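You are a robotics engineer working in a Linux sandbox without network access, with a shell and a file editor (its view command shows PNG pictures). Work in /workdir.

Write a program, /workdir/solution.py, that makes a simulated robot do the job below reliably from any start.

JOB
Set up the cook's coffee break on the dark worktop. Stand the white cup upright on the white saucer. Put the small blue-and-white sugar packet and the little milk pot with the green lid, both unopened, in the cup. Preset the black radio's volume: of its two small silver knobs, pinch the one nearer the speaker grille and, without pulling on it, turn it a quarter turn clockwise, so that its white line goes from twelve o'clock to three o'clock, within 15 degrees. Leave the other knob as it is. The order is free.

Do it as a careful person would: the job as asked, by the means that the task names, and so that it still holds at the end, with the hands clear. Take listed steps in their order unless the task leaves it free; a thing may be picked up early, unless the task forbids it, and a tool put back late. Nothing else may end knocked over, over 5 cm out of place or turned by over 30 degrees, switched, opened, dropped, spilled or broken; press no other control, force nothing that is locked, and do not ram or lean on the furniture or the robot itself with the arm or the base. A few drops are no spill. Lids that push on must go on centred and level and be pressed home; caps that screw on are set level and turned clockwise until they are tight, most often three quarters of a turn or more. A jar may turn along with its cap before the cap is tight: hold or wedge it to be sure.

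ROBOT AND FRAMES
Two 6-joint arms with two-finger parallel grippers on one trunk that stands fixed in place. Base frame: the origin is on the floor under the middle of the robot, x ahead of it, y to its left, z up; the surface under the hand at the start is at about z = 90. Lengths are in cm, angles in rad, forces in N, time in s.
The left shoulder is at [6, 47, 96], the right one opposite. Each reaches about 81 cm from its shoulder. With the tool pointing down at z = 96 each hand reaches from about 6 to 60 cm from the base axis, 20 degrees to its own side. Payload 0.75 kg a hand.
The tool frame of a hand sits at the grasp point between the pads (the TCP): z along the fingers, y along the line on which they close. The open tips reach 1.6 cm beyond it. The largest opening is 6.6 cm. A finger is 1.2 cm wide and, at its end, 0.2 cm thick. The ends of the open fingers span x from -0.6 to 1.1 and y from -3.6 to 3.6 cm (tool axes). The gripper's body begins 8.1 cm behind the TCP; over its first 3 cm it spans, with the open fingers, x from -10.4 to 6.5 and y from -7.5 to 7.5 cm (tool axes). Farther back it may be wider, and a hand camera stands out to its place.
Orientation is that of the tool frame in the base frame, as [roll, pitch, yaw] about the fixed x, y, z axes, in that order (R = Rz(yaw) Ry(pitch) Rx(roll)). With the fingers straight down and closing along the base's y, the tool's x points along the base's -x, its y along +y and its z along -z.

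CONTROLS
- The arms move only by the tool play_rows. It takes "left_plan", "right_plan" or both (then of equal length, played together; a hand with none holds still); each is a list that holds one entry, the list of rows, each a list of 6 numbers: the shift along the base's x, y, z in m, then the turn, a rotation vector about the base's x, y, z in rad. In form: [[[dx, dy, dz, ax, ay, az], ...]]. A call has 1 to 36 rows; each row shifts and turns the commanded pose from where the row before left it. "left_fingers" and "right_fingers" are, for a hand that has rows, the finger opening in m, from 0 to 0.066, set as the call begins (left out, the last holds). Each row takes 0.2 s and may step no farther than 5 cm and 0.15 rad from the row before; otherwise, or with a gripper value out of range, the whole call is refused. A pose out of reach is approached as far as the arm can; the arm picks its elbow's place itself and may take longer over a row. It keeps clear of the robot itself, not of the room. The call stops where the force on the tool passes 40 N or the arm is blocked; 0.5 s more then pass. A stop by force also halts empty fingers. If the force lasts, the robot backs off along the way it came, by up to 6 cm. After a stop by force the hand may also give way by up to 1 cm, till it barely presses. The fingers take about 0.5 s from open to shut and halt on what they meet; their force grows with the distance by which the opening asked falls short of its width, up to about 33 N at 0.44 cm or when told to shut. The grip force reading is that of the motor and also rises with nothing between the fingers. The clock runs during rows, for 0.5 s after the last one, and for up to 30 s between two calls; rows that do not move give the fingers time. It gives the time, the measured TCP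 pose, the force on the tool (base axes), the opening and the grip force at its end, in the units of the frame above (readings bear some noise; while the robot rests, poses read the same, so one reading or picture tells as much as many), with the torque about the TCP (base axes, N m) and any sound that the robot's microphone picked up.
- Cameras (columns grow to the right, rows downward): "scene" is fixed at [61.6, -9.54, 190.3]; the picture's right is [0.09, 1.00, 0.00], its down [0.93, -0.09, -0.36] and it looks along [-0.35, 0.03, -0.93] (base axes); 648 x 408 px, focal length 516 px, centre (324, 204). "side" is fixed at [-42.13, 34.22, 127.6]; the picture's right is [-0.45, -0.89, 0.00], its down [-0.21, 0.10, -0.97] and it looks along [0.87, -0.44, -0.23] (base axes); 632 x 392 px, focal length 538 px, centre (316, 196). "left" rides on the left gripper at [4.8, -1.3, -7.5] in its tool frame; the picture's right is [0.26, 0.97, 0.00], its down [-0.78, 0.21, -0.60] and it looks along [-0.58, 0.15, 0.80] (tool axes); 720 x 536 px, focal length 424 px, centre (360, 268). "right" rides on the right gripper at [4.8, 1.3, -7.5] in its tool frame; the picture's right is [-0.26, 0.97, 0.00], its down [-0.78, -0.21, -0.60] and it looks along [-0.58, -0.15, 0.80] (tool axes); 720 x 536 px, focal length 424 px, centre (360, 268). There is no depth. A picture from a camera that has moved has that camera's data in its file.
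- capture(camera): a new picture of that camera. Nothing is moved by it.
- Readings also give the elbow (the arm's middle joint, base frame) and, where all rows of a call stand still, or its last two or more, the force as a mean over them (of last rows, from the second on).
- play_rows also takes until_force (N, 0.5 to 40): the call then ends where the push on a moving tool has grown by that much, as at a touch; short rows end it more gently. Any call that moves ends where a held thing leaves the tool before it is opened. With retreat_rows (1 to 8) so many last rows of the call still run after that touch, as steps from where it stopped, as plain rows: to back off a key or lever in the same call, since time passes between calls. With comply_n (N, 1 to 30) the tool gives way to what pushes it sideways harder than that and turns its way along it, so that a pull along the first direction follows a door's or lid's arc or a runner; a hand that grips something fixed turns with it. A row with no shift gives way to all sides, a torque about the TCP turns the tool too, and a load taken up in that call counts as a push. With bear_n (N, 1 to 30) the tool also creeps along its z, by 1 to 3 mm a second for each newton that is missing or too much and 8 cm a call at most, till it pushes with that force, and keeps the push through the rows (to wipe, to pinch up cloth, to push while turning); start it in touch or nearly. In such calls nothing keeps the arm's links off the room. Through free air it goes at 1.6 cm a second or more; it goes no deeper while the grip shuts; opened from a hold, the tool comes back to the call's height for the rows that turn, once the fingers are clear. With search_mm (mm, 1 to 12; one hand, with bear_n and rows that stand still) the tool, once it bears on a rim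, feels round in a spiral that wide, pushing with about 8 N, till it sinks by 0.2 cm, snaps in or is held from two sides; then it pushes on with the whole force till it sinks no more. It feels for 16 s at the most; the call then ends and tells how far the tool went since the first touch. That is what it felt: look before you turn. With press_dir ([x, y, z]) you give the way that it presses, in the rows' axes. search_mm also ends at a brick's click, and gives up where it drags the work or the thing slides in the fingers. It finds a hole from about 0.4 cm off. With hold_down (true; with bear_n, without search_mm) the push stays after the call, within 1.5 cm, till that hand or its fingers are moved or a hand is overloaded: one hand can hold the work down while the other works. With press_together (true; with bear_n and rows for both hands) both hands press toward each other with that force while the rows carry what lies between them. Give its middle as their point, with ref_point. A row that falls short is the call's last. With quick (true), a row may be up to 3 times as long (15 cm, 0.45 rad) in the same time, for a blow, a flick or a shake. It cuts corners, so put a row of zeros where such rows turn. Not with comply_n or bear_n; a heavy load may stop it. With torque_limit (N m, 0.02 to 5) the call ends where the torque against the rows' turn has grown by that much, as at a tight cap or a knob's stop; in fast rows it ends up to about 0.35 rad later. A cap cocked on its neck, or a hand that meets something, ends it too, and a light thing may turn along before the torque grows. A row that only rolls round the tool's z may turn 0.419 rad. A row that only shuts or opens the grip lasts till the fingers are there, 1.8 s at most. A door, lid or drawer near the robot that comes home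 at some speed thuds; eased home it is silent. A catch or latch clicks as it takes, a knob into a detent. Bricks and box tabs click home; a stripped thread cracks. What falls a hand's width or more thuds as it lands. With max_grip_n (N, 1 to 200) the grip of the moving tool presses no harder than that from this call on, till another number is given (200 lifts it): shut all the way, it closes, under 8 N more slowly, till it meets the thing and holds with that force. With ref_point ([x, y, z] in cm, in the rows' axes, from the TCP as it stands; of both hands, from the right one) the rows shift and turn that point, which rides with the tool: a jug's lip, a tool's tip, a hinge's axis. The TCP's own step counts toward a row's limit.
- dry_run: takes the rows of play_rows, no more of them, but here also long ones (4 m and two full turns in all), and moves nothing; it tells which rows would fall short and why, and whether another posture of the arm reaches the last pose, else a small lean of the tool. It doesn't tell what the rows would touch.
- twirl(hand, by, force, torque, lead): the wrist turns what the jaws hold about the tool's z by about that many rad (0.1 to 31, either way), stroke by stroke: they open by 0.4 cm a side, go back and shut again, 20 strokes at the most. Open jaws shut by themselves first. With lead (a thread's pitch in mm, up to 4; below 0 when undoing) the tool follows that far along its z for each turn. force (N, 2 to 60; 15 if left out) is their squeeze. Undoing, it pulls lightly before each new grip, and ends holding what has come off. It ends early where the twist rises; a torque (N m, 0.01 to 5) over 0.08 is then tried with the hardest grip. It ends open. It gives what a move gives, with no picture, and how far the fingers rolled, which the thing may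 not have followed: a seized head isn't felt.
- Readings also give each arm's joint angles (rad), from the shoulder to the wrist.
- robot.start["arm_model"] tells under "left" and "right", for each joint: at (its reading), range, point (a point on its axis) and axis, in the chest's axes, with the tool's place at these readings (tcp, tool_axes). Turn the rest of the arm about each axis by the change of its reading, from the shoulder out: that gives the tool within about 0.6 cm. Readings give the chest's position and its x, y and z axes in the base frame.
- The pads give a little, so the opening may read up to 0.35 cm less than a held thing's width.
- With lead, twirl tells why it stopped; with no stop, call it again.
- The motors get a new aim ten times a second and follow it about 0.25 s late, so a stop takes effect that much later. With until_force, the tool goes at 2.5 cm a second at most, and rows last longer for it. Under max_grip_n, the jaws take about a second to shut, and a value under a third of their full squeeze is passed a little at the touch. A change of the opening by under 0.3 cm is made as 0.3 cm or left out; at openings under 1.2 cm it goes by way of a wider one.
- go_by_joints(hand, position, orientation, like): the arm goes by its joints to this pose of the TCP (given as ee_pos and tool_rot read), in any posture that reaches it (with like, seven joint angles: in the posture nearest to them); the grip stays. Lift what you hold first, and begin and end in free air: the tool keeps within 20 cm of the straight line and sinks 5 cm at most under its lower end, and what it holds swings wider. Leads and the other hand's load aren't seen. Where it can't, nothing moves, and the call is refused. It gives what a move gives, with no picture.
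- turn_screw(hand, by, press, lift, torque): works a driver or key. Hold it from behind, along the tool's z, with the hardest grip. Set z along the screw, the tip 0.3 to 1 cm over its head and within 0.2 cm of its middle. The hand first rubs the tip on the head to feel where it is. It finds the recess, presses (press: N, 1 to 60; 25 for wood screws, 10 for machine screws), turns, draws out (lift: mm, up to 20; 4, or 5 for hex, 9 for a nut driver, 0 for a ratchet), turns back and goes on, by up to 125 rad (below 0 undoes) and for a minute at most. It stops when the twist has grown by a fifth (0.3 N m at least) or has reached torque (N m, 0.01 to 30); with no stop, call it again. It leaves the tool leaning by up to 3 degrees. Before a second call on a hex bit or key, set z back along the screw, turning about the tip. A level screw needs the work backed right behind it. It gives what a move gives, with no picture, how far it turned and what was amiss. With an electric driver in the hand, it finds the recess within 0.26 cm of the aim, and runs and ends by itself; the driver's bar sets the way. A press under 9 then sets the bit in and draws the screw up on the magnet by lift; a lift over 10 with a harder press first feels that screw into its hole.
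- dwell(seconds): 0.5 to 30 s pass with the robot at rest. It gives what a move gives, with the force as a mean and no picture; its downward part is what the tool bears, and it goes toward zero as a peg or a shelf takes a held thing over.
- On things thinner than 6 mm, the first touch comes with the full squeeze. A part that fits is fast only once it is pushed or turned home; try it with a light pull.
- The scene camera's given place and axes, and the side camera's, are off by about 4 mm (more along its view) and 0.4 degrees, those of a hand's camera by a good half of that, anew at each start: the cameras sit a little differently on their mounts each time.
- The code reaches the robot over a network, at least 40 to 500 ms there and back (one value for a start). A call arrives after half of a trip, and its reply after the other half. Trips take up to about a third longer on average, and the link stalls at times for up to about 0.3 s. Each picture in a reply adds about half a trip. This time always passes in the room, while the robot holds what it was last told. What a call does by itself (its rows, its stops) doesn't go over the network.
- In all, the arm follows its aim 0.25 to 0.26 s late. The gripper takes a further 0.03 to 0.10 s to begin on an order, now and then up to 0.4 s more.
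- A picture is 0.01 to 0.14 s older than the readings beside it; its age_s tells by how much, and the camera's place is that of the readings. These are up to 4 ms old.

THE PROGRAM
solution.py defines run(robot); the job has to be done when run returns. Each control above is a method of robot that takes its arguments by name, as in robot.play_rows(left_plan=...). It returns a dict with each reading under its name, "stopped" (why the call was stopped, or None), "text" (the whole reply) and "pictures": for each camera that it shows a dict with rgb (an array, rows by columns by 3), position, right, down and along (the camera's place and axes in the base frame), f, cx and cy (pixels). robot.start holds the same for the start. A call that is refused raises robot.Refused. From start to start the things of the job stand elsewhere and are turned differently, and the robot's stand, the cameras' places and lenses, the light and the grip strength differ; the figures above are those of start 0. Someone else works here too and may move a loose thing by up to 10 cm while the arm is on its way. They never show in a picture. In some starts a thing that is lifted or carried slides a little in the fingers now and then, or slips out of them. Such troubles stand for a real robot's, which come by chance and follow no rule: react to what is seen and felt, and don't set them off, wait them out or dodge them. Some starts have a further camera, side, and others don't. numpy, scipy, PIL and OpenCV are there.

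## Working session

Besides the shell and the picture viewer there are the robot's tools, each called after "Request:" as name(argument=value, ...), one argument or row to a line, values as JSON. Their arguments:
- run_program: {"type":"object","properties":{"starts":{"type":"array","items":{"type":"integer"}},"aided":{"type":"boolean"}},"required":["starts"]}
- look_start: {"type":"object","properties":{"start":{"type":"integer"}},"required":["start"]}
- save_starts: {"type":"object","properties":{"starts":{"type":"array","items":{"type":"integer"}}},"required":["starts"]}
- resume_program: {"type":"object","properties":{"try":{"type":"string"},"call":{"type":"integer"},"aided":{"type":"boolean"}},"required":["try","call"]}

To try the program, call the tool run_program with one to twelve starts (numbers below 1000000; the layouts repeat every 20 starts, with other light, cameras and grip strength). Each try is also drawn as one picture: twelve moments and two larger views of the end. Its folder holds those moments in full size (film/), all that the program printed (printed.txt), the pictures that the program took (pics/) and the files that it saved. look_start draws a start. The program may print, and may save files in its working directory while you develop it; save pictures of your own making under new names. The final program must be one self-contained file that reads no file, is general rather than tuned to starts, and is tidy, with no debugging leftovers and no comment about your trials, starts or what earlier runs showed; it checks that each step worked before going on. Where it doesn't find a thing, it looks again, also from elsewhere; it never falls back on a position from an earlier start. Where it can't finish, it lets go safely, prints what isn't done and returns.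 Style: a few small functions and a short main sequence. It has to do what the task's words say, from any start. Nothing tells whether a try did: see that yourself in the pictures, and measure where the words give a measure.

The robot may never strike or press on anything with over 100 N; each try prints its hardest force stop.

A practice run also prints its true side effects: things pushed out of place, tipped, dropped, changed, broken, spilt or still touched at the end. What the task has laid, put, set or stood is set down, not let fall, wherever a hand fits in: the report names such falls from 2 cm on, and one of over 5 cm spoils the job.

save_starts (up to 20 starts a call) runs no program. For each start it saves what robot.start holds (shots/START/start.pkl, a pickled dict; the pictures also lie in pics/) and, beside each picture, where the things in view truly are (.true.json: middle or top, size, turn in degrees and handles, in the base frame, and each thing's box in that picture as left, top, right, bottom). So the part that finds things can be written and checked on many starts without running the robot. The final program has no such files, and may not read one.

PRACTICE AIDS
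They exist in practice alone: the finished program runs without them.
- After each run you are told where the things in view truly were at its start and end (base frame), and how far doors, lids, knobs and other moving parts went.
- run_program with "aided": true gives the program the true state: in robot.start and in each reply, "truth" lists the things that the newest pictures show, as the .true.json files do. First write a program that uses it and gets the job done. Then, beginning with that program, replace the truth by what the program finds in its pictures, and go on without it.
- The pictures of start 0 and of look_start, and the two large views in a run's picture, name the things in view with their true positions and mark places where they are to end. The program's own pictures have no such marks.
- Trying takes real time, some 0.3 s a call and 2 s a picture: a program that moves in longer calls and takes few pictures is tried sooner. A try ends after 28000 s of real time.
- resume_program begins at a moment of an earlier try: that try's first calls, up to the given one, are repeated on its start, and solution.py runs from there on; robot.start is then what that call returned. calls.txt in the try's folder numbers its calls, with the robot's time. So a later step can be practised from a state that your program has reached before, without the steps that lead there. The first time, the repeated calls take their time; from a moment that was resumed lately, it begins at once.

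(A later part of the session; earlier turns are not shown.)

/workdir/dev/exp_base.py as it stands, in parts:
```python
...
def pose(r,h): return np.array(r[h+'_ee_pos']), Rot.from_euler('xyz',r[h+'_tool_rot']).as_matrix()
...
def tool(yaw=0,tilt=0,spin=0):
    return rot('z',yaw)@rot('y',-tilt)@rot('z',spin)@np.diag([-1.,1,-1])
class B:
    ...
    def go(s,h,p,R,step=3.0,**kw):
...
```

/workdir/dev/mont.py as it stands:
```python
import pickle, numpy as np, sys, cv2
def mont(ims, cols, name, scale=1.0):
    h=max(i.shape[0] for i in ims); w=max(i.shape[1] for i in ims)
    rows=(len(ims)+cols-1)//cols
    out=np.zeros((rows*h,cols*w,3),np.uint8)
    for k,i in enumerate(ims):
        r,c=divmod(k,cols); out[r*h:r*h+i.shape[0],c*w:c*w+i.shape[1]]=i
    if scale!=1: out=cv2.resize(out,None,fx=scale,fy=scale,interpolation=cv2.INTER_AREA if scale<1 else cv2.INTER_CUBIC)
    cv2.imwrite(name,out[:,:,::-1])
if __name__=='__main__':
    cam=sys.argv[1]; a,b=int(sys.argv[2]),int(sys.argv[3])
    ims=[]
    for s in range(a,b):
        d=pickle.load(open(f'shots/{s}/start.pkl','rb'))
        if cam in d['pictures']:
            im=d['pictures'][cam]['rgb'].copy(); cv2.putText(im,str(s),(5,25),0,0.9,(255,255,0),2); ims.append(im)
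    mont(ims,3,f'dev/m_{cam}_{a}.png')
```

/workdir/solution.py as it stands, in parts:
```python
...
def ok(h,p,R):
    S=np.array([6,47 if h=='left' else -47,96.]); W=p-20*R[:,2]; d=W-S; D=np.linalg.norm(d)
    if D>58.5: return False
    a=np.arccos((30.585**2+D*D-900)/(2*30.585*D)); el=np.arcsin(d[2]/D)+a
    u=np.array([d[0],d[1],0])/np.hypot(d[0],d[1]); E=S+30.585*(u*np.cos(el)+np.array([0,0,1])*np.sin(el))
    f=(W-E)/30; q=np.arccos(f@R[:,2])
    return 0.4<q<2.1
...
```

Request:
run_program(
  starts=[1,14],
  aided=true,
)

```text
start 1: the program ran to its end; ended at 89 s after 68 calls; force stops 0; side effects: none; picture: runs/006_start1/film.png
truly, at the start (base frame, cm): coffee cup middle [32.8, 8.2, 93.3], turned -26.0 degrees; saucer by the waffle iron middle [42.2, -19.5, 90.9], turned 173.0 degrees; sugar cube pack middle [39.1, -4.7, 90.6], turned -137.0 degrees; milk portion middle [46.3, 7.5, 90.8], turned 24.0 degrees; radio volume knob middle [54.1, -5.2, 95.6], turned to 0.0 degrees (shut 0.0, open 270.0); radio tuning knob middle [54.1, -9.9, 95.6], turned to 0.0 degrees (shut 0.0, open 270.0); radio middle [59.2, 0.0, 99.6], turned -90.0 degrees; radio cord middle [61.3, -17.4, 91.3]; far cupboard left drawer middle [46.0, 19.5, 76.4], slid to 0.0 (shut 0.0, open 39.0)
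truly, at the end (base frame, cm): coffee cup middle [32.8, 8.2, 93.3], turned -26.0 degrees; saucer by the waffle iron middle [42.2, -19.5, 90.9], turned 173.0 degrees; sugar cube pack middle [39.1, -4.7, 90.6], turned -137.0 degrees; milk portion middle [46.3, 7.5, 90.8], turned 24.0 degrees; radio volume knob middle [54.1, -5.2, 95.6], turned to 0.0 degrees (shut 0.0, open 270.0); kettle switch middle [57.9, -41.0, 93.8], turned to 0.0 degrees (shut 0.0, open 14.0); kettle lid middle [68.9, -42.3, 111.5], turned to -0.0 degrees (shut 0.0, open 82.0); far cupboard right drawer middle [46.0, -39.1, 76.4], slid to 0.0 (shut 0.0, open 39.0); kettle middle [67.2, -44.6, 101.4], turned -125.0 degrees
truly, parts that move: radio volume knob turns from 0 (shut) to 270 (open) degrees: 0 at the start, 0 to 0 on the way, 0 at the end; radio tuning knob turns from 0 (shut) to 270 (open) degrees: 0 at the start, 0 to 0 on the way, 0 at the end; far cupboard left drawer slides from 0 (shut) to 390 (open) mm: 0 at the start, 0 to 0 on the way, 0 at the end; kettle lid turns from 0 (shut) to 82 (open) degrees: -0 at the start, -0 to -0 on the way, -0 at the end; far cupboard right drawer slides from 0 (shut) to 390 (open) mm: 0 at the start, 0 to 0 on the way, 0 at the end; kettle switch turns from 0 (shut) to 14 (open) degrees: 0 at the start, 0 to 0 on the way, 0 at the end

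start 14: the program ran to its end; ended at 95 s after 68 calls; force stops 0; side effects: none; picture: runs/006_start14/film.png
truly, at the start (base frame, cm): coffee cup middle [40.3, 12.8, 93.3], turned -3.0 degrees; saucer by the waffle iron middle [41.9, -21.2, 90.9], turned 139.0 degrees; sugar cube pack middle [32.8, 3.9, 90.6], turned -127.0 degrees; milk portion middle [49.9, 9.2, 90.8], turned 98.0 degrees; radio volume knob middle [54.1, -0.2, 95.6], turned to 0.0 degrees (shut 0.0, open 270.0); radio tuning knob middle [54.1, -4.9, 95.6], turned to 0.0 degrees (shut 0.0, open 270.0); radio middle [59.2, 5.0, 99.6], turned -90.0 degrees; radio cord middle [61.3, -12.4, 91.3]
truly, at the end (base frame, cm): coffee cup middle [40.3, 12.8, 93.3], turned -3.0 degrees; saucer by the waffle iron middle [41.9, -21.2, 90.9], turned 139.0 degrees; sugar cube pack middle [32.8, 3.9, 90.6], turned -127.0 degrees; milk portion middle [49.9, 9.2, 90.8], turned 98.0 degrees; radio volume knob middle [54.1, -0.2, 95.6], turned to 0.0 degrees (shut 0.0, open 270.0); kettle switch middle [57.9, -36.0, 93.8], turned to 0.0 degrees (shut 0.0, open 14.0); kettle lid middle [68.9, -37.3, 111.5], turned to -0.0 degrees (shut 0.0, open 82.0); kettle middle [67.2, -39.6, 101.4], turned -125.0 degrees
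truly, parts that move: radio volume knob turns from 0 (shut) to 270 (open) degrees: 0 at the start, 0 to 0 on the way, 0 at the end; radio tuning knob turns from 0 (shut) to 270 (open) degrees: 0 at the start, 0 to 0 on the way, 0 at the end; kettle switch turns from 0 (shut) to 14 (open) degrees: 0 at the start, 0 to 0 on the way, 0 at the end; kettle lid turns from 0 (shut) to 82 (open) degrees: -0 at the start, -0 to -0 on the way, -0 at the end; far cupboard right drawer slides from 0 (shut) to 390 (open) mm: 0 at the start, 0 to 0 on the way, 0 at the end; far cupboard left drawer slides from 0 (shut) to 390 (open) mm: 0 at the start, 0 to 0 on the way, 0 at the end
```

```bash
cd /workdir; python3 - <<'E'
import sys,glob; sys.path.insert(0,'dev')
from mont import *
ims=[]
for s in (1,14):
    T,L=pickle.load(open(f'runs/006_start{s}/log.pkl','rb'))
    for i in range(0,32,3):
        ims.append(L[i]['pictures'][L[i]['cam']]['rgb'])
mont(ims[:20],5,'dev/a.png',0.5)
E
```

```text
(no output)
```

View /workdir/dev/a.png

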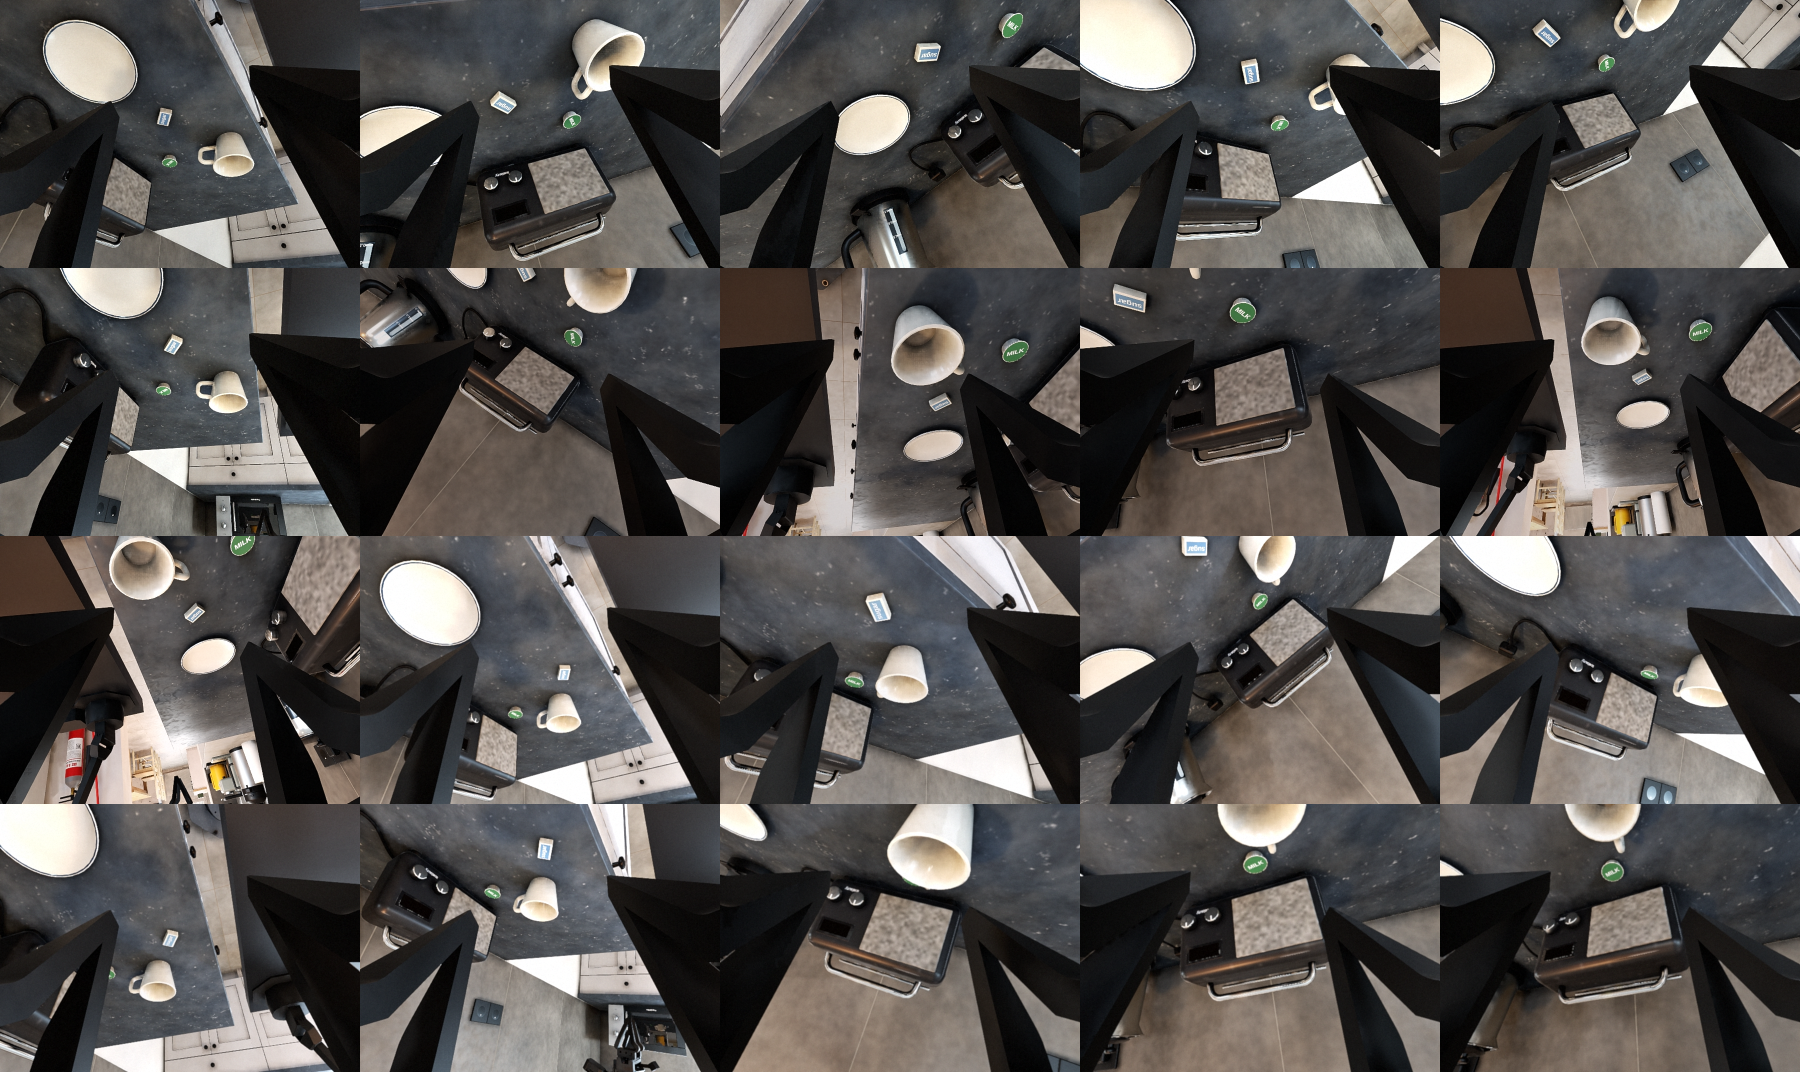

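```bash
cd /workdir; python3 - <<'E'
import sys,glob; sys.path.insert(0,'dev')
from mont import *
T,L=pickle.load(open(f'runs/006_start1/log.pkl','rb'))
g=lambda i:L[i]['pictures'][L[i]['cam']]['rgb']
z=lambda im,x,y,w,h,s:cv2.resize((255*(im[y:y+h,x:x+w]/255.)**0.8).astype(np.uint8),None,fx=s,fy=s,interpolation=cv2.INTER_CUBIC)
L2=pickle.load(open('runs/003_start0/log.pkl','rb'))
h=lambda i:L2[i]['pictures']['left']['rgb']
mont([z(g(3),230,280,200,160,3),z(h(6),560,80,150,120,4),z(g(9),150,30,150,120,4),z(g(24),270,40,120,96,5),z(h(8),260,0,150,120,4),z(h(8),150,280,120,96,5)],3,'dev/a.png')
E
```

```text
(no output)
```

View /workdir/dev/a.png

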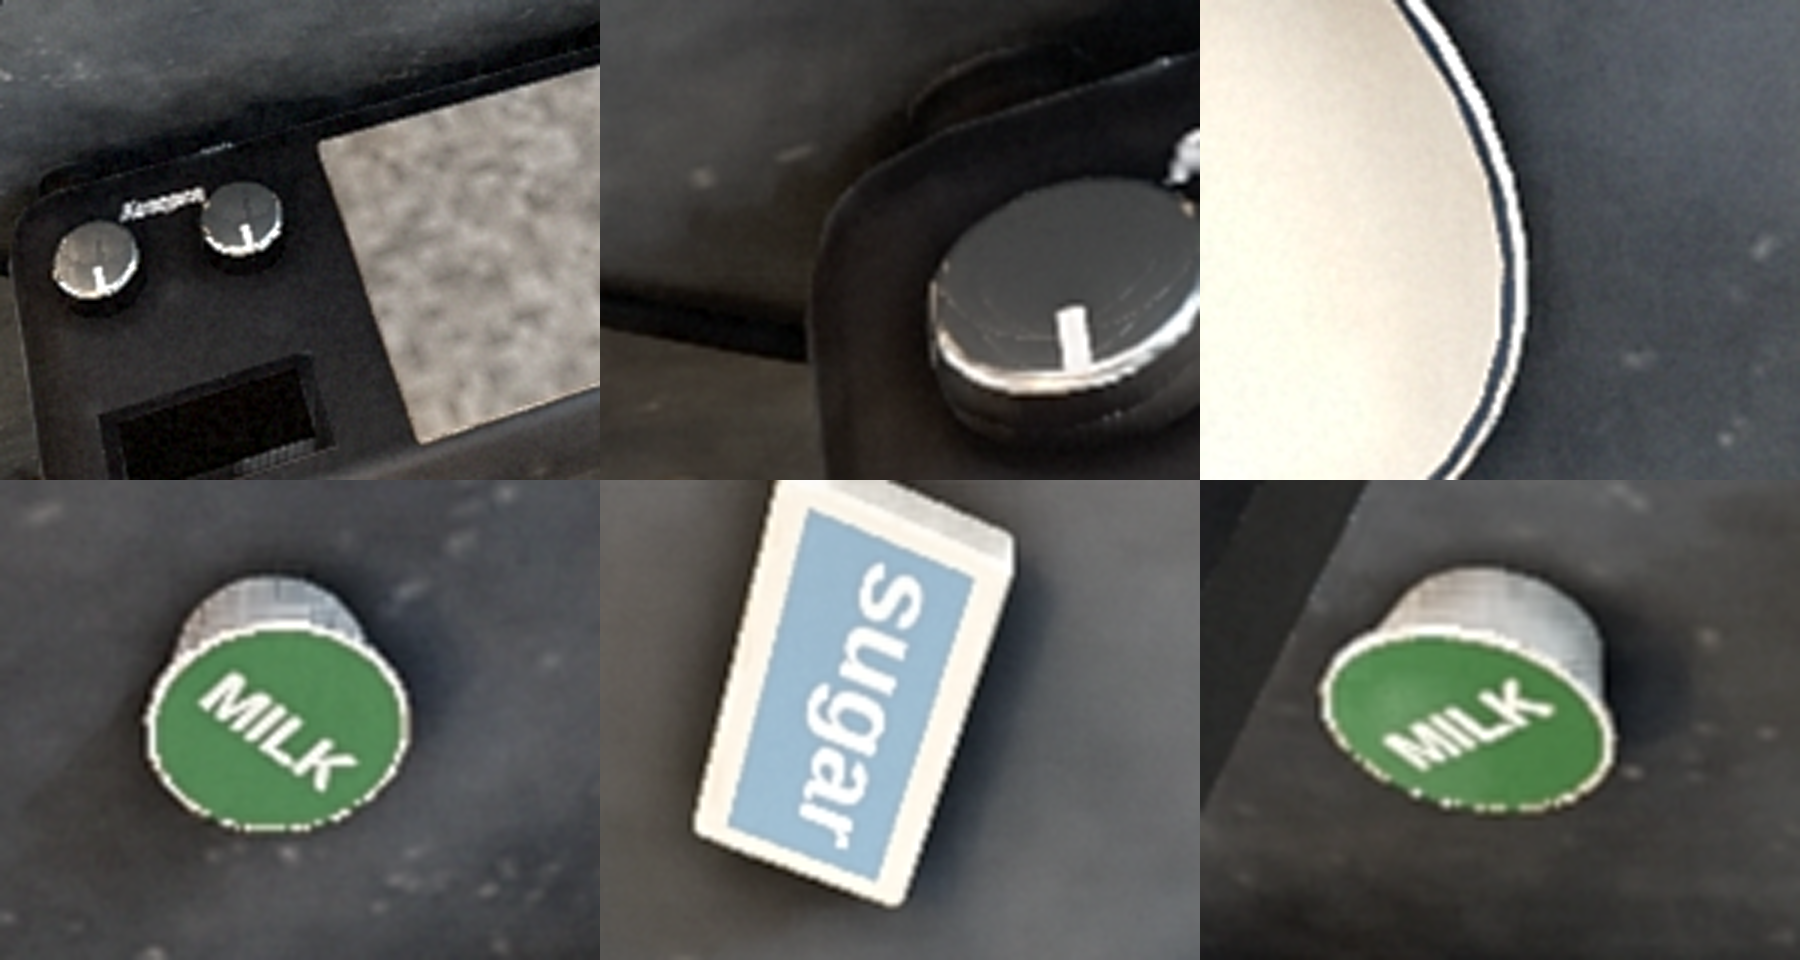

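```bash
cd /workdir; cat > dev/calib.py <<'E'
import pickle, numpy as np, cv2, sys
from scipy.spatial.transform import Rotation as Rot
from scipy.optimize import least_squares
sys.path.insert(0,'dev')
from mont import mont
def ring(r,z,n=48):
    a=np.arange(n)*2*np.pi/n; return np.c_[r*np.cos(a),r*np.sin(a),np.full(n,z)]
def rz(d): return Rot.from_euler('z',d,degrees=True).as_matrix()
DIM=dict(cup_r=4.0,cup_h=6.7,cup_b=2.65,sau_r=7.0,sau_h=1.75,milk_r=1.7,milk_h=1.6,sug_l=1.7,sug_w=1.1,sug_h=1.2,g_x=-4.4,g_y0=-2.0,g_y1=11.3,g_z0=2.3,g_z1=14.0,cup_off=1.55)
def models(T,D):
    t={x['name'][:9]:x for x in T}; out={}
    b=lambda k:np.array(t[k]['centre'][:2]+[90.])
    out['cup']=b('coffee cu')-rz(t['coffee cu']['yaw'])[:,0]*D['cup_off']+np.r_[ring(D['cup_r'],D['cup_h']),ring(D['cup_b'],0.1)]
    out['saucer']=b('saucer by')+ring(D['sau_r'],D['sau_h'],64)
    out['milk']=b('milk port')+ring(D['milk_r'],D['milk_h'],32)
    out['sugar']=b('sugar cub')+np.array([[i*D['sug_l'],j*D['sug_w'],k*D['sug_h']] for i in(-1,1) for j in(-1,1) for k in(0,1)])@rz(t['sugar cub']['yaw']).T
    out['grille']=b('radio')+np.array([[D['g_x'],D[y],D[z]] for y in('g_y0','g_y1') for z in('g_z0','g_z1')])
    return out
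def camof(p): return np.array(p['position']),np.c_[p['right'],p['down'],p['along']]
def proj(p,C,A,X):
    d=(X-C)@A; return d[...,:2]/np.maximum(d[...,2:],1)*p['f']+[p['cx'],p['cy']]
def outline(uv,n=60):
    h=cv2.convexHull(uv.astype('f4'),returnPoints=False)[:,0]; h2=np.roll(h,-1)
    e=uv[h2]-uv[h]; l=np.linalg.norm(e,axis=1); s=np.r_[0,np.cumsum(l)]
    t=(np.arange(n)+.5)*s[-1]/n; k=np.searchsorted(s,t)-1; f=(t-s[k])/l[k]
    N=np.c_[e[k,1],-e[k,0]]/l[k,None]
    return h[k],h2[k],f[:,None],N
def fmask(p,last,h):
    P=np.array(last[h+'_ee_pos']); R=Rot.from_euler('xyz',last[h+'_tool_rot']).as_matrix(); w=last[h+'_grip_width']/2
    m=np.zeros(p['rgb'].shape[:2],np.uint8); C,A=camof(p)
    for sg in(-1,1):
        X=np.array([[x,sg*(w+y),z] for z,x0,x1,t in[(1.7,-.2,1.0,.2),(-.6,-.9,1.3,1.1),(-2.6,-1.8,1.7,2.1),(-4.6,-2.6,2.9,2.6),(-6.5,-2.9,3.1,2.7)] for x in(x0,x1) for y in(0,t)])
        cv2.fillConvexPoly(m,cv2.convexHull(proj(p,C,A,P+X@R.T).astype('i4')),1)
    return cv2.dilate(m,np.ones((19,19)))>0
def chans(p,last,h):
    im=p['rgb'].astype('f4'); g=im.mean(2); gr=(im[...,1]-np.maximum(im[...,0],im[...,2]))*3
    m=fmask(p,last,h); out=[]
    for c in (g,np.maximum(gr,0)):
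        c=cv2.GaussianBlur(c,(0,0),0.8); c[m]=np.nan; out.append(c)
    return out
def samp(c,uv):
    sh=uv.shape[:-1]; uv=uv.reshape(-1,sh[-1],2).astype('f4')-0.5
    return cv2.remap(c,uv[...,0],uv[...,1],cv2.INTER_LINEAR,borderValue=np.nan).reshape(sh)
def measure(p,ch,C,A,M,reach):
    obs=[]
    for k,X in M.items():
        if ((X-C)@A[:,2]).min()<4: continue
        uv=proj(p,C,A,X); i,j,f,N=outline(uv); q=uv[i]*(1-f)+uv[j]*f
        s=np.arange(-reach-1,reach+1.1,0.5); v=samp(ch[k=='milk'],q[:,None]+s[None,:,None]*N[:,None])
        g=v[:,:-4]-v[:,4:]; s=s[2:-2]; ok=np.isfinite(g).all(1); g=np.nan_to_num(g)
        b=g.argmax(1)
        if k=='saucer':
            pk=(g>0.35*g.max(1,keepdims=True))&(g>=np.roll(g,1,1))&(g>=np.roll(g,-1,1)); b=g.shape[1]-1-pk[:,::-1].argmax(1)
        r=np.arange(len(b)); ok&=(g[r,b]>15)&(b>0)&(b<g.shape[1]-1); b=np.clip(b,1,g.shape[1]-2)
        o=s[b]+0.25*(g[r,b-1]-g[r,b+1])/(g[r,b-1]-2*g[r,b]+g[r,b+1]-1e-6)
        if ok.sum()>8: obs.append((k,i[ok],j[ok],f[ok],N[ok],(q+o[:,None]*N)[ok]))
    return obs
def resid(p,C,A,M,obs):
    return np.concatenate([((proj(p,C,A,M[k][i])*(1-f)+proj(p,C,A,M[k][j])*f-q)*N).sum(1) for k,i,j,f,N,q in obs]+[[]])
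def corr(p,P,x):
    C,A=camof(p); E=Rot.from_rotvec(np.radians(x[3:6])).as_matrix(); return P+x[:3]+E@(C-P),E@A
def solve(r,M,x=None):
    h=r['cam']; p=r['pictures'][h]; P=np.array(r['last'][h+'_ee_pos']); ch=chans(p,r['last'],h)
    if x is None:
        rng=np.random.default_rng(0); best=(-1,np.zeros(6)); C,A=camof(p); pts=[]
        for k,X in M.items():
            if ((X-C)@A[:,2]).min()<4: continue
            i,j,f,N=outline(proj(p,C,A,X),30); pts.append((k,X[i]*(1-f)+X[j]*f,N))
        for sc,n,w in[(1,5000,6),(.3,1500,4),(.15,1000,3)]:
            xs=best[1]+rng.normal(size=(n,6))*[.4,.4,.4,2.5,2.5,2.5]*sc; E=Rot.from_rotvec(np.radians(xs[:,3:])).as_matrix()
            Cs=P+xs[:,:3]+E@(C-P); As=E@A; S=0
            for k,X,N in pts:
                uv=proj(p,Cs[:,None],As,X[None]); c=ch[k=='milk']
                S=S+np.nan_to_num(np.clip((samp(c,uv-w*N)-samp(c,uv+w*N))/50,-1,1)).sum(1)
            best=(0,xs[S.argmax()])
        x=best[1]
    for reach in(8,5,4,3):
        obs=measure(p,ch,*corr(p,P,x),M,reach)
        o=least_squares(lambda x:np.r_[resid(p,*corr(p,P,x),M,obs),x/[1,1,1,4,4,4]],x,loss='cauchy',f_scale=1.0); x=o.x
    sd=np.sqrt(np.diag(np.linalg.inv(o.jac.T@o.jac)))*2
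    return x,obs,sd,np.median(np.abs(o.fun))
def draw(r,M,x,obs):
    h=r['cam']; p=r['pictures'][h]; P=np.array(r['last'][h+'_ee_pos']); im=p['rgb'].copy(); C,A=corr(p,P,x)
    im[fmask(p,r['last'],h)]+=np.array([30,0,0],np.uint8)
    for k,X in M.items(): cv2.polylines(im,[cv2.convexHull((proj(p,C,A,X)*16-8).astype('i4'))],True,(255,0,0),1,cv2.LINE_AA,4)
    return im
if __name__=='__main__':
    data=[]
    for s in(1,14):
        T,L=pickle.load(open(f'runs/006_start{s}/log.pkl','rb')); data+=[(s,T,r) for r in L]
    D=dict(DIM); keys=list(D); xs=[None]*len(data)
    for it in range(4):
        res=[solve(r,models(T,D),x if it>1 else None) for (s,T,r),x in zip(data,xs)]; xs=[a[0] for a in res]
        H=np.eye(len(keys))*1; G=np.zeros(len(keys))
        for (s,T,r),(x,obs,sd,med) in zip(data,res):
            if med>1.0: continue
            p=r['pictures'][r['cam']]; P=np.array(r['last'][r['cam']+'_ee_pos'])
            F=lambda v:np.r_[resid(p,*corr(p,P,v[:6]),models(T,dict(zip(keys,v[6:]))),obs),v[:6]/[1,1,1,4,4,4]]
            v=np.r_[x,[D[k] for k in keys]]; f0=F(v); J=np.array([(F(v+1e-4*e)-f0)/1e-4 for e in np.eye(len(v))]).T
            w=1/np.sqrt(1+(f0/1.5)**2); J*=w[:,None]; f0=f0*w
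            Q=np.eye(len(f0))-J[:,:6]@np.linalg.pinv(J[:,:6]); H+=J[:,6:].T@Q@J[:,6:]; G+=J[:,6:].T@Q@f0
        d=-np.linalg.solve(H,G)
        for k,e in zip(keys,d): D[k]+=e
        print({k:round(float(v),2) for k,v in D.items()},np.median([a[3] for a in res]))
    pickle.dump((D,[(s,r['cam'],r['last'],a[0],a[2],a[3]) for (s,T,r),a in zip(data,res)]),open('dev/cal.pkl','wb'))
    mont([draw(r,models(T,D),a[0],a[1]) for (s,T,r),a in list(zip(data,res))[::5]][:12],4,'dev/a.png',0.65)
E
time python3 dev/calib.py
```

```text
{'cup_r': 4.0, 'cup_h': 6.66, 'cup_b': 2.81, 'sau_r': 7.05, 'sau_h': 1.43, 'milk_r': 1.69, 'milk_h': 1.6, 'sug_l': 1.69, 'sug_w': 1.1, 'sug_h': 1.19, 'g_x': -4.37, 'g_y0': -1.98, 'g_y1': 11.23, 'g_z0': 2.64, 'g_z1': 13.82, 'cup_off': 1.58} 0.3820059298355225
{'cup_r': 4.0, 'cup_h': 6.7, 'cup_b': 2.82, 'sau_r': 7.07, 'sau_h': 1.35, 'milk_r': 1.68, 'milk_h': 1.65, 'sug_l': 1.68, 'sug_w': 1.09, 'sug_h': 1.2, 'g_x': -4.37, 'g_y0': -1.99, 'g_y1': 11.19, 'g_z0': 2.75, 'g_z1': 13.73, 'cup_off': 1.59} 0.24588826418531434
{'cup_r': 4.0, 'cup_h': 6.7, 'cup_b': 2.82, 'sau_r': 7.07, 'sau_h': 1.35, 'milk_r': 1.68, 'milk_h': 1.66, 'sug_l': 1.68, 'sug_w': 1.09, 'sug_h': 1.2, 'g_x': -4.37, 'g_y0': -1.99, 'g_y1': 11.19, 'g_z0': 2.76, 'g_z1': 13.73, 'cup_off': 1.59} 0.20206996680357725
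{'cup_r': 4.0, 'cup_h': 6.7, 'cup_b': 2.82, 'sau_r': 7.08, 'sau_h': 1.35, 'milk_r': 1.68, 'milk_h': 1.66, 'sug_l': 1.68, 'sug_w': 1.09, 'sug_h': 1.2, 'g_x': -4.38, 'g_y0': -1.99, 'g_y1': 11.19, 'g_z0': 2.77, 'g_z1': 13.73, 'cup_off': 1.59} 0.19732883705577786
real	0m19.039s
user	0m20.171s
sys	0m1.112s
```

View /workdir/dev/a.png

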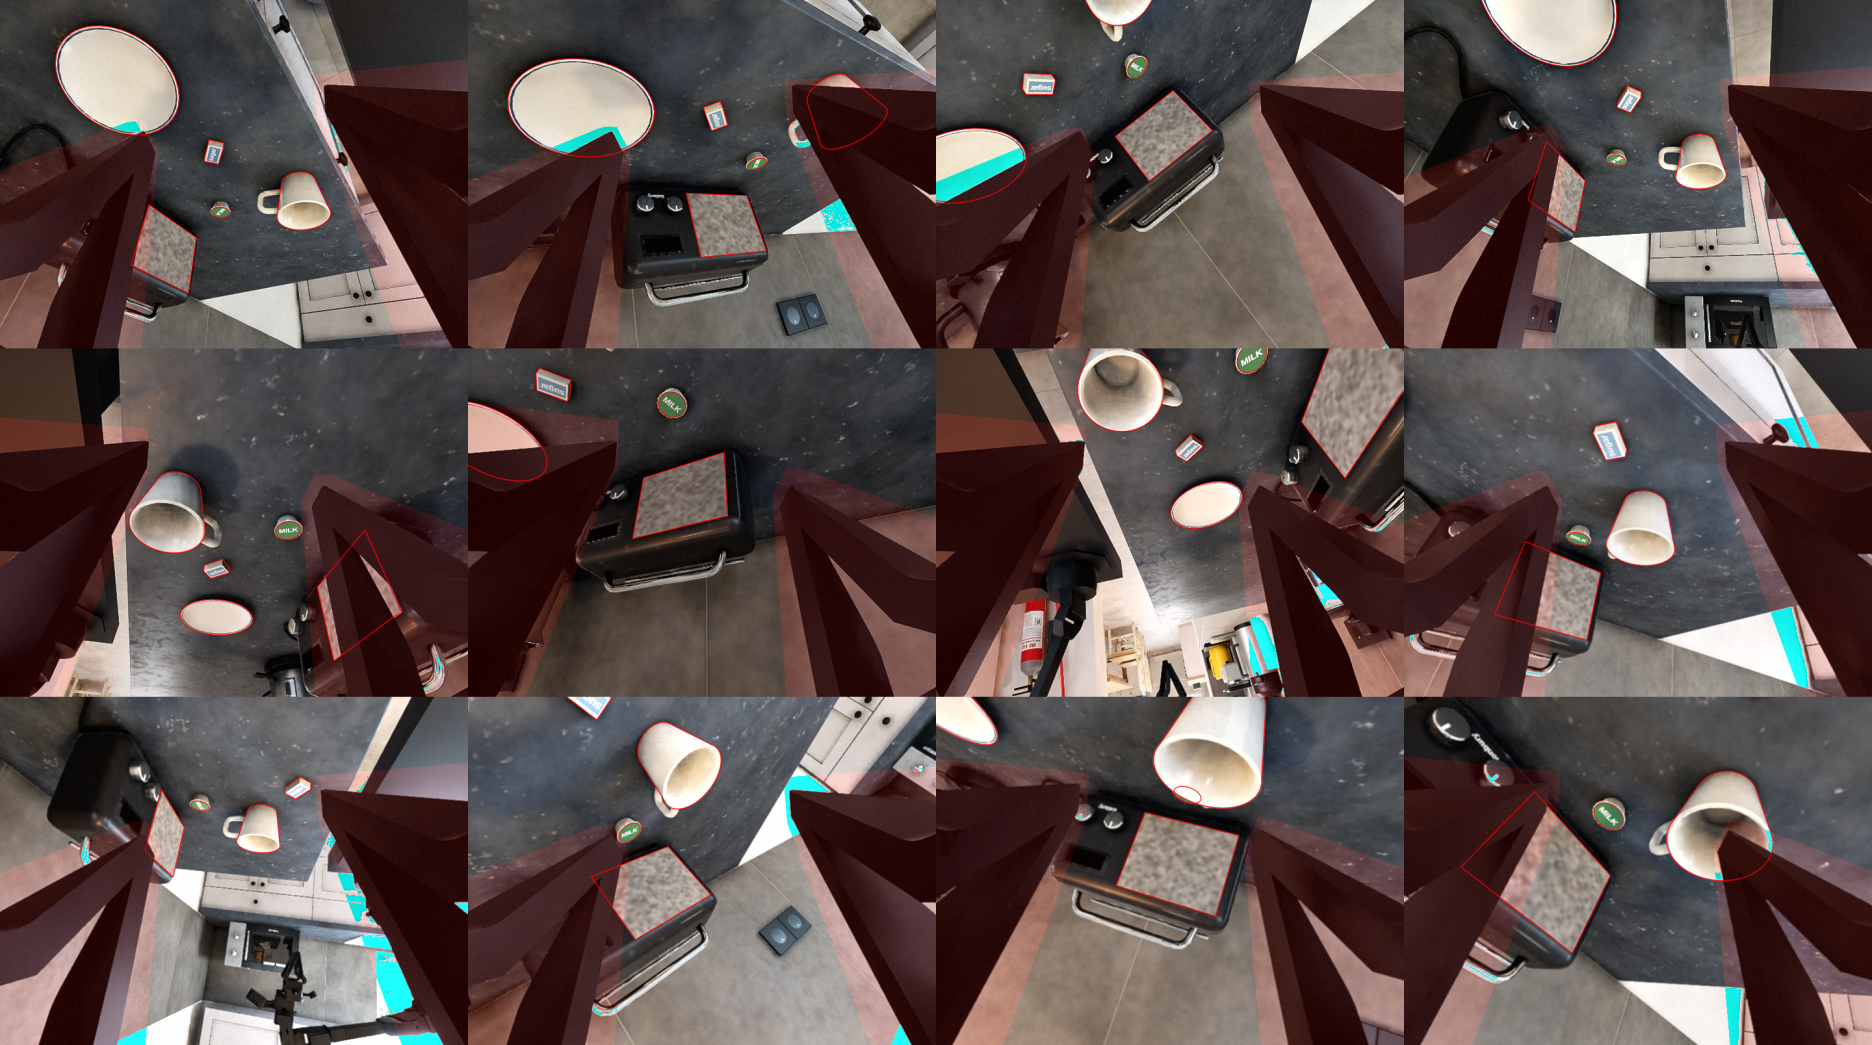

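```bash
cd /workdir
cat > dev/errs.py <<'E'
import pickle, numpy as np
from scipy.spatial.transform import Rotation as Rot
from scipy.optimize import least_squares
np.set_printoptions(precision=2,suppress=True,linewidth=200)
D,R=pickle.load(open('dev/cal.pkl','rb'))
def fk(m,q):
    T=np.eye(4); Ts=[]
    for a,p,d in zip(m['axis'],m['point'],np.array(q)-m['at']):
        M=np.eye(4); M[:3,:3]=Rot.from_rotvec(np.array(a)*d).as_matrix(); M[:3,3]=p-M[:3,:3]@p; T=T@M; Ts.append(T)
    return T[:3,:3]@m['tcp']+T[:3,3], T[:3,:3]@np.array(m['tool_axes']).T, Ts
for s in(1,14):
  am=pickle.load(open(f'shots/{s}/start.pkl','rb'))['arm_model']
  for h in('right','left'):
    rows=[r for r in R if r[0]==s and r[1]==h and r[5]<0.6 and r[4][3:].max()<0.6]
    print('---',s,h,len(rows))
    m=am[h]; Js=[];ys=[]
    for _,_,last,x,sd,med in rows:
        q=np.array(last[h+'_joint angles']); p,Rm,Ts=fk(m,q)
        J=[]
        for i in(0,1,3,4,5,6):
            p2,R2,_=fk(m,q+1e-4*np.eye(7)[i]); J.append(np.r_[(p2-p)*np.pi/180,Rot.from_matrix(R2@Rm.T).as_rotvec()]/1e-4)
        J=np.array(J).T; dq=np.linalg.solve(J,x)
        if s==1: print(q[[0,1,3,4,5,6]],'dp',x[:3],'dr',x[3:],'dq',dq)
        Js.append(np.c_[J,np.r_[Rm,np.zeros((3,3))]]); ys.append(x)
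    W=np.tile([3,3,3,1,1,1],len(ys)); A=np.vstack(Js); y=np.concatenate(ys)
    print('mean',np.mean(ys,0),'sd',np.std(ys,0))
    A2=np.vstack([A*W[:,None],np.diag([0]*6+[1.5]*3)]); c=np.linalg.lstsq(A2,np.r_[y*W,0,0,0],rcond=None)[0]
    print('offsets',c,'resid sd',(y-A@c).reshape(-1,6).std(0))
E
python3 dev/errs.py
```

```text
--- 1 right 16
[ 0.95 -0.22  1.55 -0.02  1.68 -0.27] dp [-0.31  0.75  0.4 ] dr [ 2.32 -2.63  2.07] dq [ 1.76 -1.3   0.79 -0.74 -2.9  -0.44]
[ 1.    0.02  1.23  0.03  1.78 -0.1 ] dp [-0.42  0.87  0.31] dr [ 2.53 -2.68  1.89] dq [ 1.73 -1.36  1.31 -0.9  -3.51 -0.56]
[ 0.94 -0.54  1.91 -0.09  1.38  0.07] dp [-0.33  0.66  0.65] dr [ 1.99 -3.13  2.34] dq [ 2.34 -1.51  0.68 -1.31 -2.64 -0.04]
[ 1.19  0.08  1.4  -0.09  1.35  1.01] dp [-0.65  0.81  0.67] dr [ 2.43 -2.61  2.4 ] dq [ 1.71 -1.2   1.03 -1.34 -3.11 -0.55]
[ 1.31  0.47  0.76 -0.36  1.77  1.08] dp [-0.71  0.87  0.53] dr [ 2.16 -1.97  3.01] dq [ 1.49 -1.48  1.94 -0.9  -3.52 -0.7 ]
[ 0.92 -0.33  1.87  0.05  1.21  0.24] dp [-0.39  0.7   0.7 ] dr [ 1.95 -3.43  1.91] dq [ 2.17 -1.54  0.86 -1.59 -2.95  0.09]
[ 1.25  0.03  1.46 -0.33  1.43  1.77] dp [-0.67  0.81  0.54] dr [ 2.05 -1.88  3.01] dq [ 1.6  -1.11  0.94 -0.93 -2.72 -0.67]
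[ 1.23  0.12  1.3  -0.23  1.54  0.58] dp [-0.68  0.95  0.54] dr [ 2.48 -2.2   2.81] dq [ 1.75 -1.11  0.99 -1.05 -3.16 -0.56]
[ 0.57 -0.28  1.87  0.35  1.04 -1.45] dp [-0.15  0.29  0.7 ] dr [ 0.67 -3.97  1.06] dq [ 1.25 -1.74  1.14 -1.08 -2.98 -0.99]
[ 0.86 -0.07  1.56  0.12  1.36  0.  ] dp [-0.3   0.71  0.41] dr [ 2.05 -3.61  1.81] dq [ 1.64 -1.66  1.72 -1.21 -3.91 -0.77]
[ 1.41  0.22  1.04 -0.5   1.41  1.59] dp [-1.    0.79  0.83] dr [ 1.54 -2.36  3.08] dq [ 1.72 -0.79  0.72 -1.43 -2.52 -0.83]
[ 0.84 -0.09  1.7   0.15  0.9   0.25] dp [-0.3   0.58  1.1 ] dr [ 1.06 -3.57  1.33] dq [ 1.52 -1.15  0.28 -1.86 -2.32 -0.13]
[ 1.05 -0.27  1.72  0.01  1.02  0.63] dp [-0.61  0.6   0.87] dr [ 2.16 -3.52  1.64] dq [ 2.1  -1.42  1.13 -2.14 -3.33  0.23]
[ 0.41 -0.21  1.66  0.41  1.31 -1.37] dp [-0.05  0.17  0.58] dr [ 0.4  -3.86  0.67] dq [ 0.84 -1.77  1.21 -0.85 -2.9  -1.28]
[ 1.35  0.04  1.64 -0.59  1.34  0.53] dp [-0.93  1.07  0.45] dr [ 1.81 -1.21  4.08] dq [ 1.79 -1.02  0.88 -0.82 -2.8  -0.78]
[ 0.7  -0.25  1.57  0.13  1.54 -0.74] dp [-0.21  0.6   0.53] dr [ 1.56 -3.53  1.52] dq [ 1.68 -1.62  1.1  -1.07 -3.15 -0.54]
mean [-0.48  0.7   0.61  1.82 -2.89  2.16] sd [0.27 0.22 0.19 0.61 0.79 0.85]Traceback (most recent call last):
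  File "/workdir/dev/errs.py", line 27, in <module>
    A2=np.vstack([A*W[:,None],np.diag([0]*6+[1.5]*3)]); c=np.linalg.lstsq(A2,np.r_[y*W,0,0,0],rcond=None)[0]
                                                          ~~~~~~~~~~~~~~~^^^^^^^^^^^^^^^^^^^^^^^^^^^^^^^^
    raise LinAlgError('Incompatible dimensions')
numpy.linalg.LinAlgError: Incompatible dimensions
```

```bash
cd /workdir; sed -i 's/np.r_\[y\*W,0,0,0\]/np.r_[y*W,np.zeros(9)]/; s/if s==1: print(q.*/pass/' dev/errs.py; python3 dev/errs.py
```

```text
--- 1 right 16
mean [-0.48  0.7   0.61  1.82 -2.89  2.16] sd [0.27 0.22 0.19 0.61 0.79 0.85]
offsets [ 1.29 -1.1   1.1  -0.82 -3.31 -1.06  0.07  0.13 -0.23] resid sd [0.09 0.1  0.17 0.22 0.2  0.11]
--- 1 left 16
mean [-0.29  0.11  0.21  0.93 -0.61 -3.43] sd [0.06 0.06 0.14 0.8  0.59 0.47]
offsets [-0.03 -0.01 -0.21  0.48  0.43 -3.89  0.14 -0.04 -0.19] resid sd [0.05 0.06 0.1  0.11 0.2  0.16]
--- 14 right 15
mean [-0.58 -0.13  0.5   3.21  1.83  0.77] sd [0.26 0.12 0.31 0.69 1.11 0.67]
offsets [-1.14 -1.15  0.73  3.94 -1.39 -1.38  0.32  0.04 -0.24] resid sd [0.11 0.12 0.17 0.23 0.13 0.15]
--- 14 left 16
mean [ 0.04  0.1  -0.19  1.48  0.9  -1.66] sd [0.09 0.15 0.11 0.61 0.42 0.56]
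offsets [-0.35  0.6  -0.49  0.81  1.21 -2.46 -0.14  0.05 -0.04] resid sd [0.02 0.03 0.06 0.12 0.22 0.09]
```

```bash
cd /workdir
cat > dev/kin.py <<'E'
L1,L2,L3=30.585,30.0,19.98
M=np.array([[0,0,1.],[0,1,0],[-1,0,0]])
SH={'left':np.array([6,47,96.]),'right':np.array([6,-47,96.])}
def fk(h,q):
    A=Rot.from_euler('ZY',q[:2]); B=Rot.from_euler('ZY',[q[0],q[1]+q[2]]); R=(B*Rot.from_euler('XYX',q[3:])).as_matrix()@M
    return SH[h]+A.apply([0,0,L1])+B.apply([L2,0,0])+L3*R[:,2],R
def ik(h,p,R):
    d=p-L3*R[:,2]-SH[h]; D=np.linalg.norm(d)
    if D>L1+L2: return None
    q0=np.arctan2(d[1],d[0]); q1=np.arccos(d[2]/D)-np.arccos((L1*L1+D*D-L2*L2)/(2*L1*D)); q2=np.pi/2-np.arccos((L1*L1+L2*L2-D*D)/(2*L1*L2))
    return np.r_[q0,q1,q2,(Rot.from_euler('ZY',[q0,q1+q2]).inv()*Rot.from_matrix(R@M.T)).as_euler('XYX')]
E
cat dev/exp_base.py dev/kin.py > solution.py; cat >> solution.py <<'E'
def run(robot):
    b=B(robot); rng=np.random.default_rng(2); out=[]
    for h,sg in(('right',-1),('left',1)): b.go(h,(28,sg*45,114),tool(0))
    for h,sg in(('right',-1),('left',1)):
        n=0
        while n<70:
            c0,R0=b.cmd[h]
            if n%7==0:
                p=np.array([rng.uniform(26,41),sg*rng.uniform(-2,25),rng.uniform(102,106)]); R=tool(rng.uniform(-50,20)*sg,rng.uniform(0,30),rng.uniform(-30,30))
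            else:
                p=c0+rng.normal(size=3)*rng.choice([.3,1.2]); R=Rot.from_rotvec(rng.normal(size=3)*rng.choice([0,0,.05])).as_matrix()@R0
            q=ik(h,p,R)
            if q is None or p[2]<101 or p[0]>42 or q[2]<-1.1 or not .4<q[4]<2.1: continue
            r=b.go(h,p,R); n+=1
            out.append((h,ik(h,*b.cmd[h]),ik(h,*pose(r,h)),r[h+'_joint angles'],r[h+'_contact_force']))
        b.go(h,(28,sg*25,114),tool(0)); b.go(h,(28,sg*45,114),tool(0))
    pickle.dump(out,open('log.pkl','wb'))
E
```

```text
(no output)
```

Request:
run_program(
  starts=[4,18],
  aided=true,
)

```text
start 4: the program ran to its end; ended at 140 s after 146 calls; force stops 0; side effects: none; picture: runs/007_start4/film.png
truly, at the start (base frame, cm): coffee cup middle [43.6, 29.5, 93.3], turned 53.0 degrees; saucer by the waffle iron middle [40.4, -5.9, 90.9], turned -72.0 degrees; sugar cube pack middle [44.8, 17.1, 90.6], turned 83.0 degrees; milk portion middle [55.8, 19.5, 90.8], turned 102.0 degrees; radio volume knob middle [59.1, 14.8, 95.6], turned to 0.0 degrees (shut 0.0, open 270.0); radio middle [64.2, 20.0, 99.6], turned -90.0 degrees; radio tuning knob middle [59.1, 10.1, 95.6], turned to 0.0 degrees (shut 0.0, open 270.0)
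truly, at the end (base frame, cm): coffee cup middle [43.6, 29.5, 93.3], turned 53.0 degrees; saucer by the waffle iron middle [40.4, -5.9, 90.9], turned -72.0 degrees; sugar cube pack middle [44.8, 17.1, 90.6], turned 83.0 degrees; milk portion middle [55.8, 19.5, 90.8], turned 102.0 degrees; radio volume knob middle [59.1, 14.8, 95.6], turned to 0.0 degrees (shut 0.0, open 270.0); far cupboard left drawer middle [51.0, 39.5, 76.4], slid to 0.0 (shut 0.0, open 39.0)
truly, parts that move: radio volume knob turns from 0 (shut) to 270 (open) degrees: 0 at the start, 0 to 0 on the way, 0 at the end; radio tuning knob turns from 0 (shut) to 270 (open) degrees: 0 at the start, 0 to 0 on the way, 0 at the end; far cupboard left drawer slides from 0 (shut) to 390 (open) mm: 0 at the start, 0 to 0 on the way, 0 at the end; far cupboard right drawer slides from 0 (shut) to 390 (open) mm: 0 at the start, 0 to 0 on the way, 0 at the end; kettle switch turns from 0 (shut) to 14 (open) degrees: 0 at the start, 0 to 0 on the way, 0 at the end; kettle lid turns from 0 (shut) to 82 (open) degrees: -0 at the start, -0 to -0 on the way, -0 at the end

start 18: the program ran to its end; ended at 145 s after 146 calls; force stops 0; side effects: none; picture: runs/007_start18/film.png
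truly, at the start (base frame, cm): coffee cup middle [37.3, -3.7, 93.3], turned 150.0 degrees; saucer by the waffle iron middle [39.7, -35.2, 90.9], turned 172.0 degrees; sugar cube pack middle [37.4, -17.8, 90.6], turned 163.0 degrees; milk portion middle [47.2, -17.3, 90.8], turned -28.0 degrees; radio volume knob middle [59.1, -20.2, 95.6], turned to 0.0 degrees (shut 0.0, open 270.0); radio tuning knob middle [59.1, -24.9, 95.6], turned to 0.0 degrees (shut 0.0, open 270.0); radio middle [64.2, -15.0, 99.6], turned -90.0 degrees
truly, at the end (base frame, cm): coffee cup middle [37.3, -3.7, 93.3], turned 150.0 degrees; saucer by the waffle iron middle [39.7, -35.2, 90.9], turned 172.0 degrees; sugar cube pack middle [37.4, -17.8, 90.6], turned 163.0 degrees; milk portion middle [47.2, -17.3, 90.8], turned -28.0 degrees; radio volume knob middle [59.1, -20.2, 95.6], turned to 0.0 degrees (shut 0.0, open 270.0); radio tuning knob middle [59.1, -24.9, 95.6], turned to 0.0 degrees (shut 0.0, open 270.0); kettle switch middle [62.9, -56.0, 93.8], turned to 0.0 degrees (shut 0.0, open 14.0)
truly, parts that move: radio volume knob turns from 0 (shut) to 270 (open) degrees: 0 at the start, 0 to 0 on the way, 0 at the end; radio tuning knob turns from 0 (shut) to 270 (open) degrees: 0 at the start, 0 to 0 on the way, 0 at the end; kettle switch turns from 0 (shut) to 14 (open) degrees: 0 at the start, 0 to 0 on the way, 0 at the end; far cupboard right drawer slides from 0 (shut) to 390 (open) mm: 0 at the start, 0 to 0 on the way, 0 at the end; far cupboard left drawer slides from 0 (shut) to 390 (open) mm: 0 at the start, 0 to 0 on the way, 0 at the end
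```

```bash
cd /workdir; python3 - <<'E'
import pickle,glob,numpy as np,cv2
np.set_printoptions(precision=2,suppress=True,linewidth=200)
im=np.full((900,1800,3),255,np.uint8)
for k,f in enumerate(sorted(glob.glob('runs/007*/log.pkl'))):
    O=pickle.load(open(f,'rb'))
    for hi,h in enumerate(('right','left')):
        o=[x for x in O if x[0]==h]; c=np.degrees([x[1] for x in o]); r=np.degrees([x[2] for x in o]); j=np.degrees([x[3] for x in o])[:,[0,1,3,4,5,6]]
        if h=='left': j*=[-1,1,1,-1,1,-1]
        print(h,'ik-joint',(r-j).mean(0),(r-j).std(0))
        e=(r-c)[1:]; dr=np.diff(r,axis=0)
        for name,m in(('up',dr>0.3),('dn',dr<-0.3)): print('  ',name,np.array([e[m[:,i],i].mean() for i in range(6)]),np.array([e[m[:,i],i].std() for i in range(6)]))
        for i in range(6):
            x0,y0=(i%3)*600+300,(i//3)*450+225
            cv2.line(im,(x0-280,y0),(x0+280,y0),(0,0,0)); cv2.line(im,(x0,y0-200),(x0,y0+200),(0,0,0))
            for a,b in zip(dr[:,i],e[:,i]): cv2.circle(im,(int(x0+np.clip(a,-4,4)*65),int(y0-b*150)),3,[(255,0,0),(0,160,0),(0,0,255),(0,150,200)][2*k+hi],-1)
cv2.imwrite('dev/a.png',cv2.resize(im,None,fx=.7,fy=.7,interpolation=cv2.INTER_AREA))
E
```

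```text
right ik-joint [  -0.     11.21 -101.21   -0.03   -0.04    0.05] [0.04 0.05 0.07 0.05 0.07 0.06]
   up [-0.14 -1.21  0.61 -0.16 -1.05 -0.07] [0.21 0.28 0.42 0.48 0.44 0.31]
   dn [ 0.14  1.26  2.08  0.01 -0.18  0.17] [0.27 0.45 0.58 0.4  0.49 0.38]
left ik-joint [  -0.01   11.21 -101.22    0.05   -0.01   -0.05] [0.04 0.05 0.06 0.05 0.06 0.05]
   up [-0.74 -0.3  -0.14  0.4  -0.09 -0.8 ] [0.21 0.38 0.32 0.19 0.32 0.3 ]
   dn [-0.33  1.45  1.03  0.89  0.29 -0.34] [0.21 0.41 0.43 0.16 0.5  0.31]
right ik-joint [   0.01   11.21 -101.22   -0.03   -0.03    0.06] [0.04 0.04 0.05 0.05 0.05 0.07]
   up [ 0.01 -0.43 -0.12 -0.54 -0.51 -0.06] [0.15 0.36 0.46 0.28 0.48 0.23]
   dn [ 0.3   1.65  1.25 -0.28  0.27  0.43] [0.17 0.44 0.62 0.23 0.36 0.26]
left ik-joint [  -0.02   11.22 -101.23    0.04    0.     -0.06] [0.04 0.05 0.05 0.05 0.06 0.06]
   up [-0.57 -0.86  0.2   0.19 -0.47 -0.46] [0.25 0.2  0.44 0.19 0.37 0.26]
   dn [-0.14  1.18  1.41  0.69  0.24 -0.07] [0.22 0.46 0.47 0.23 0.41 0.35]
```

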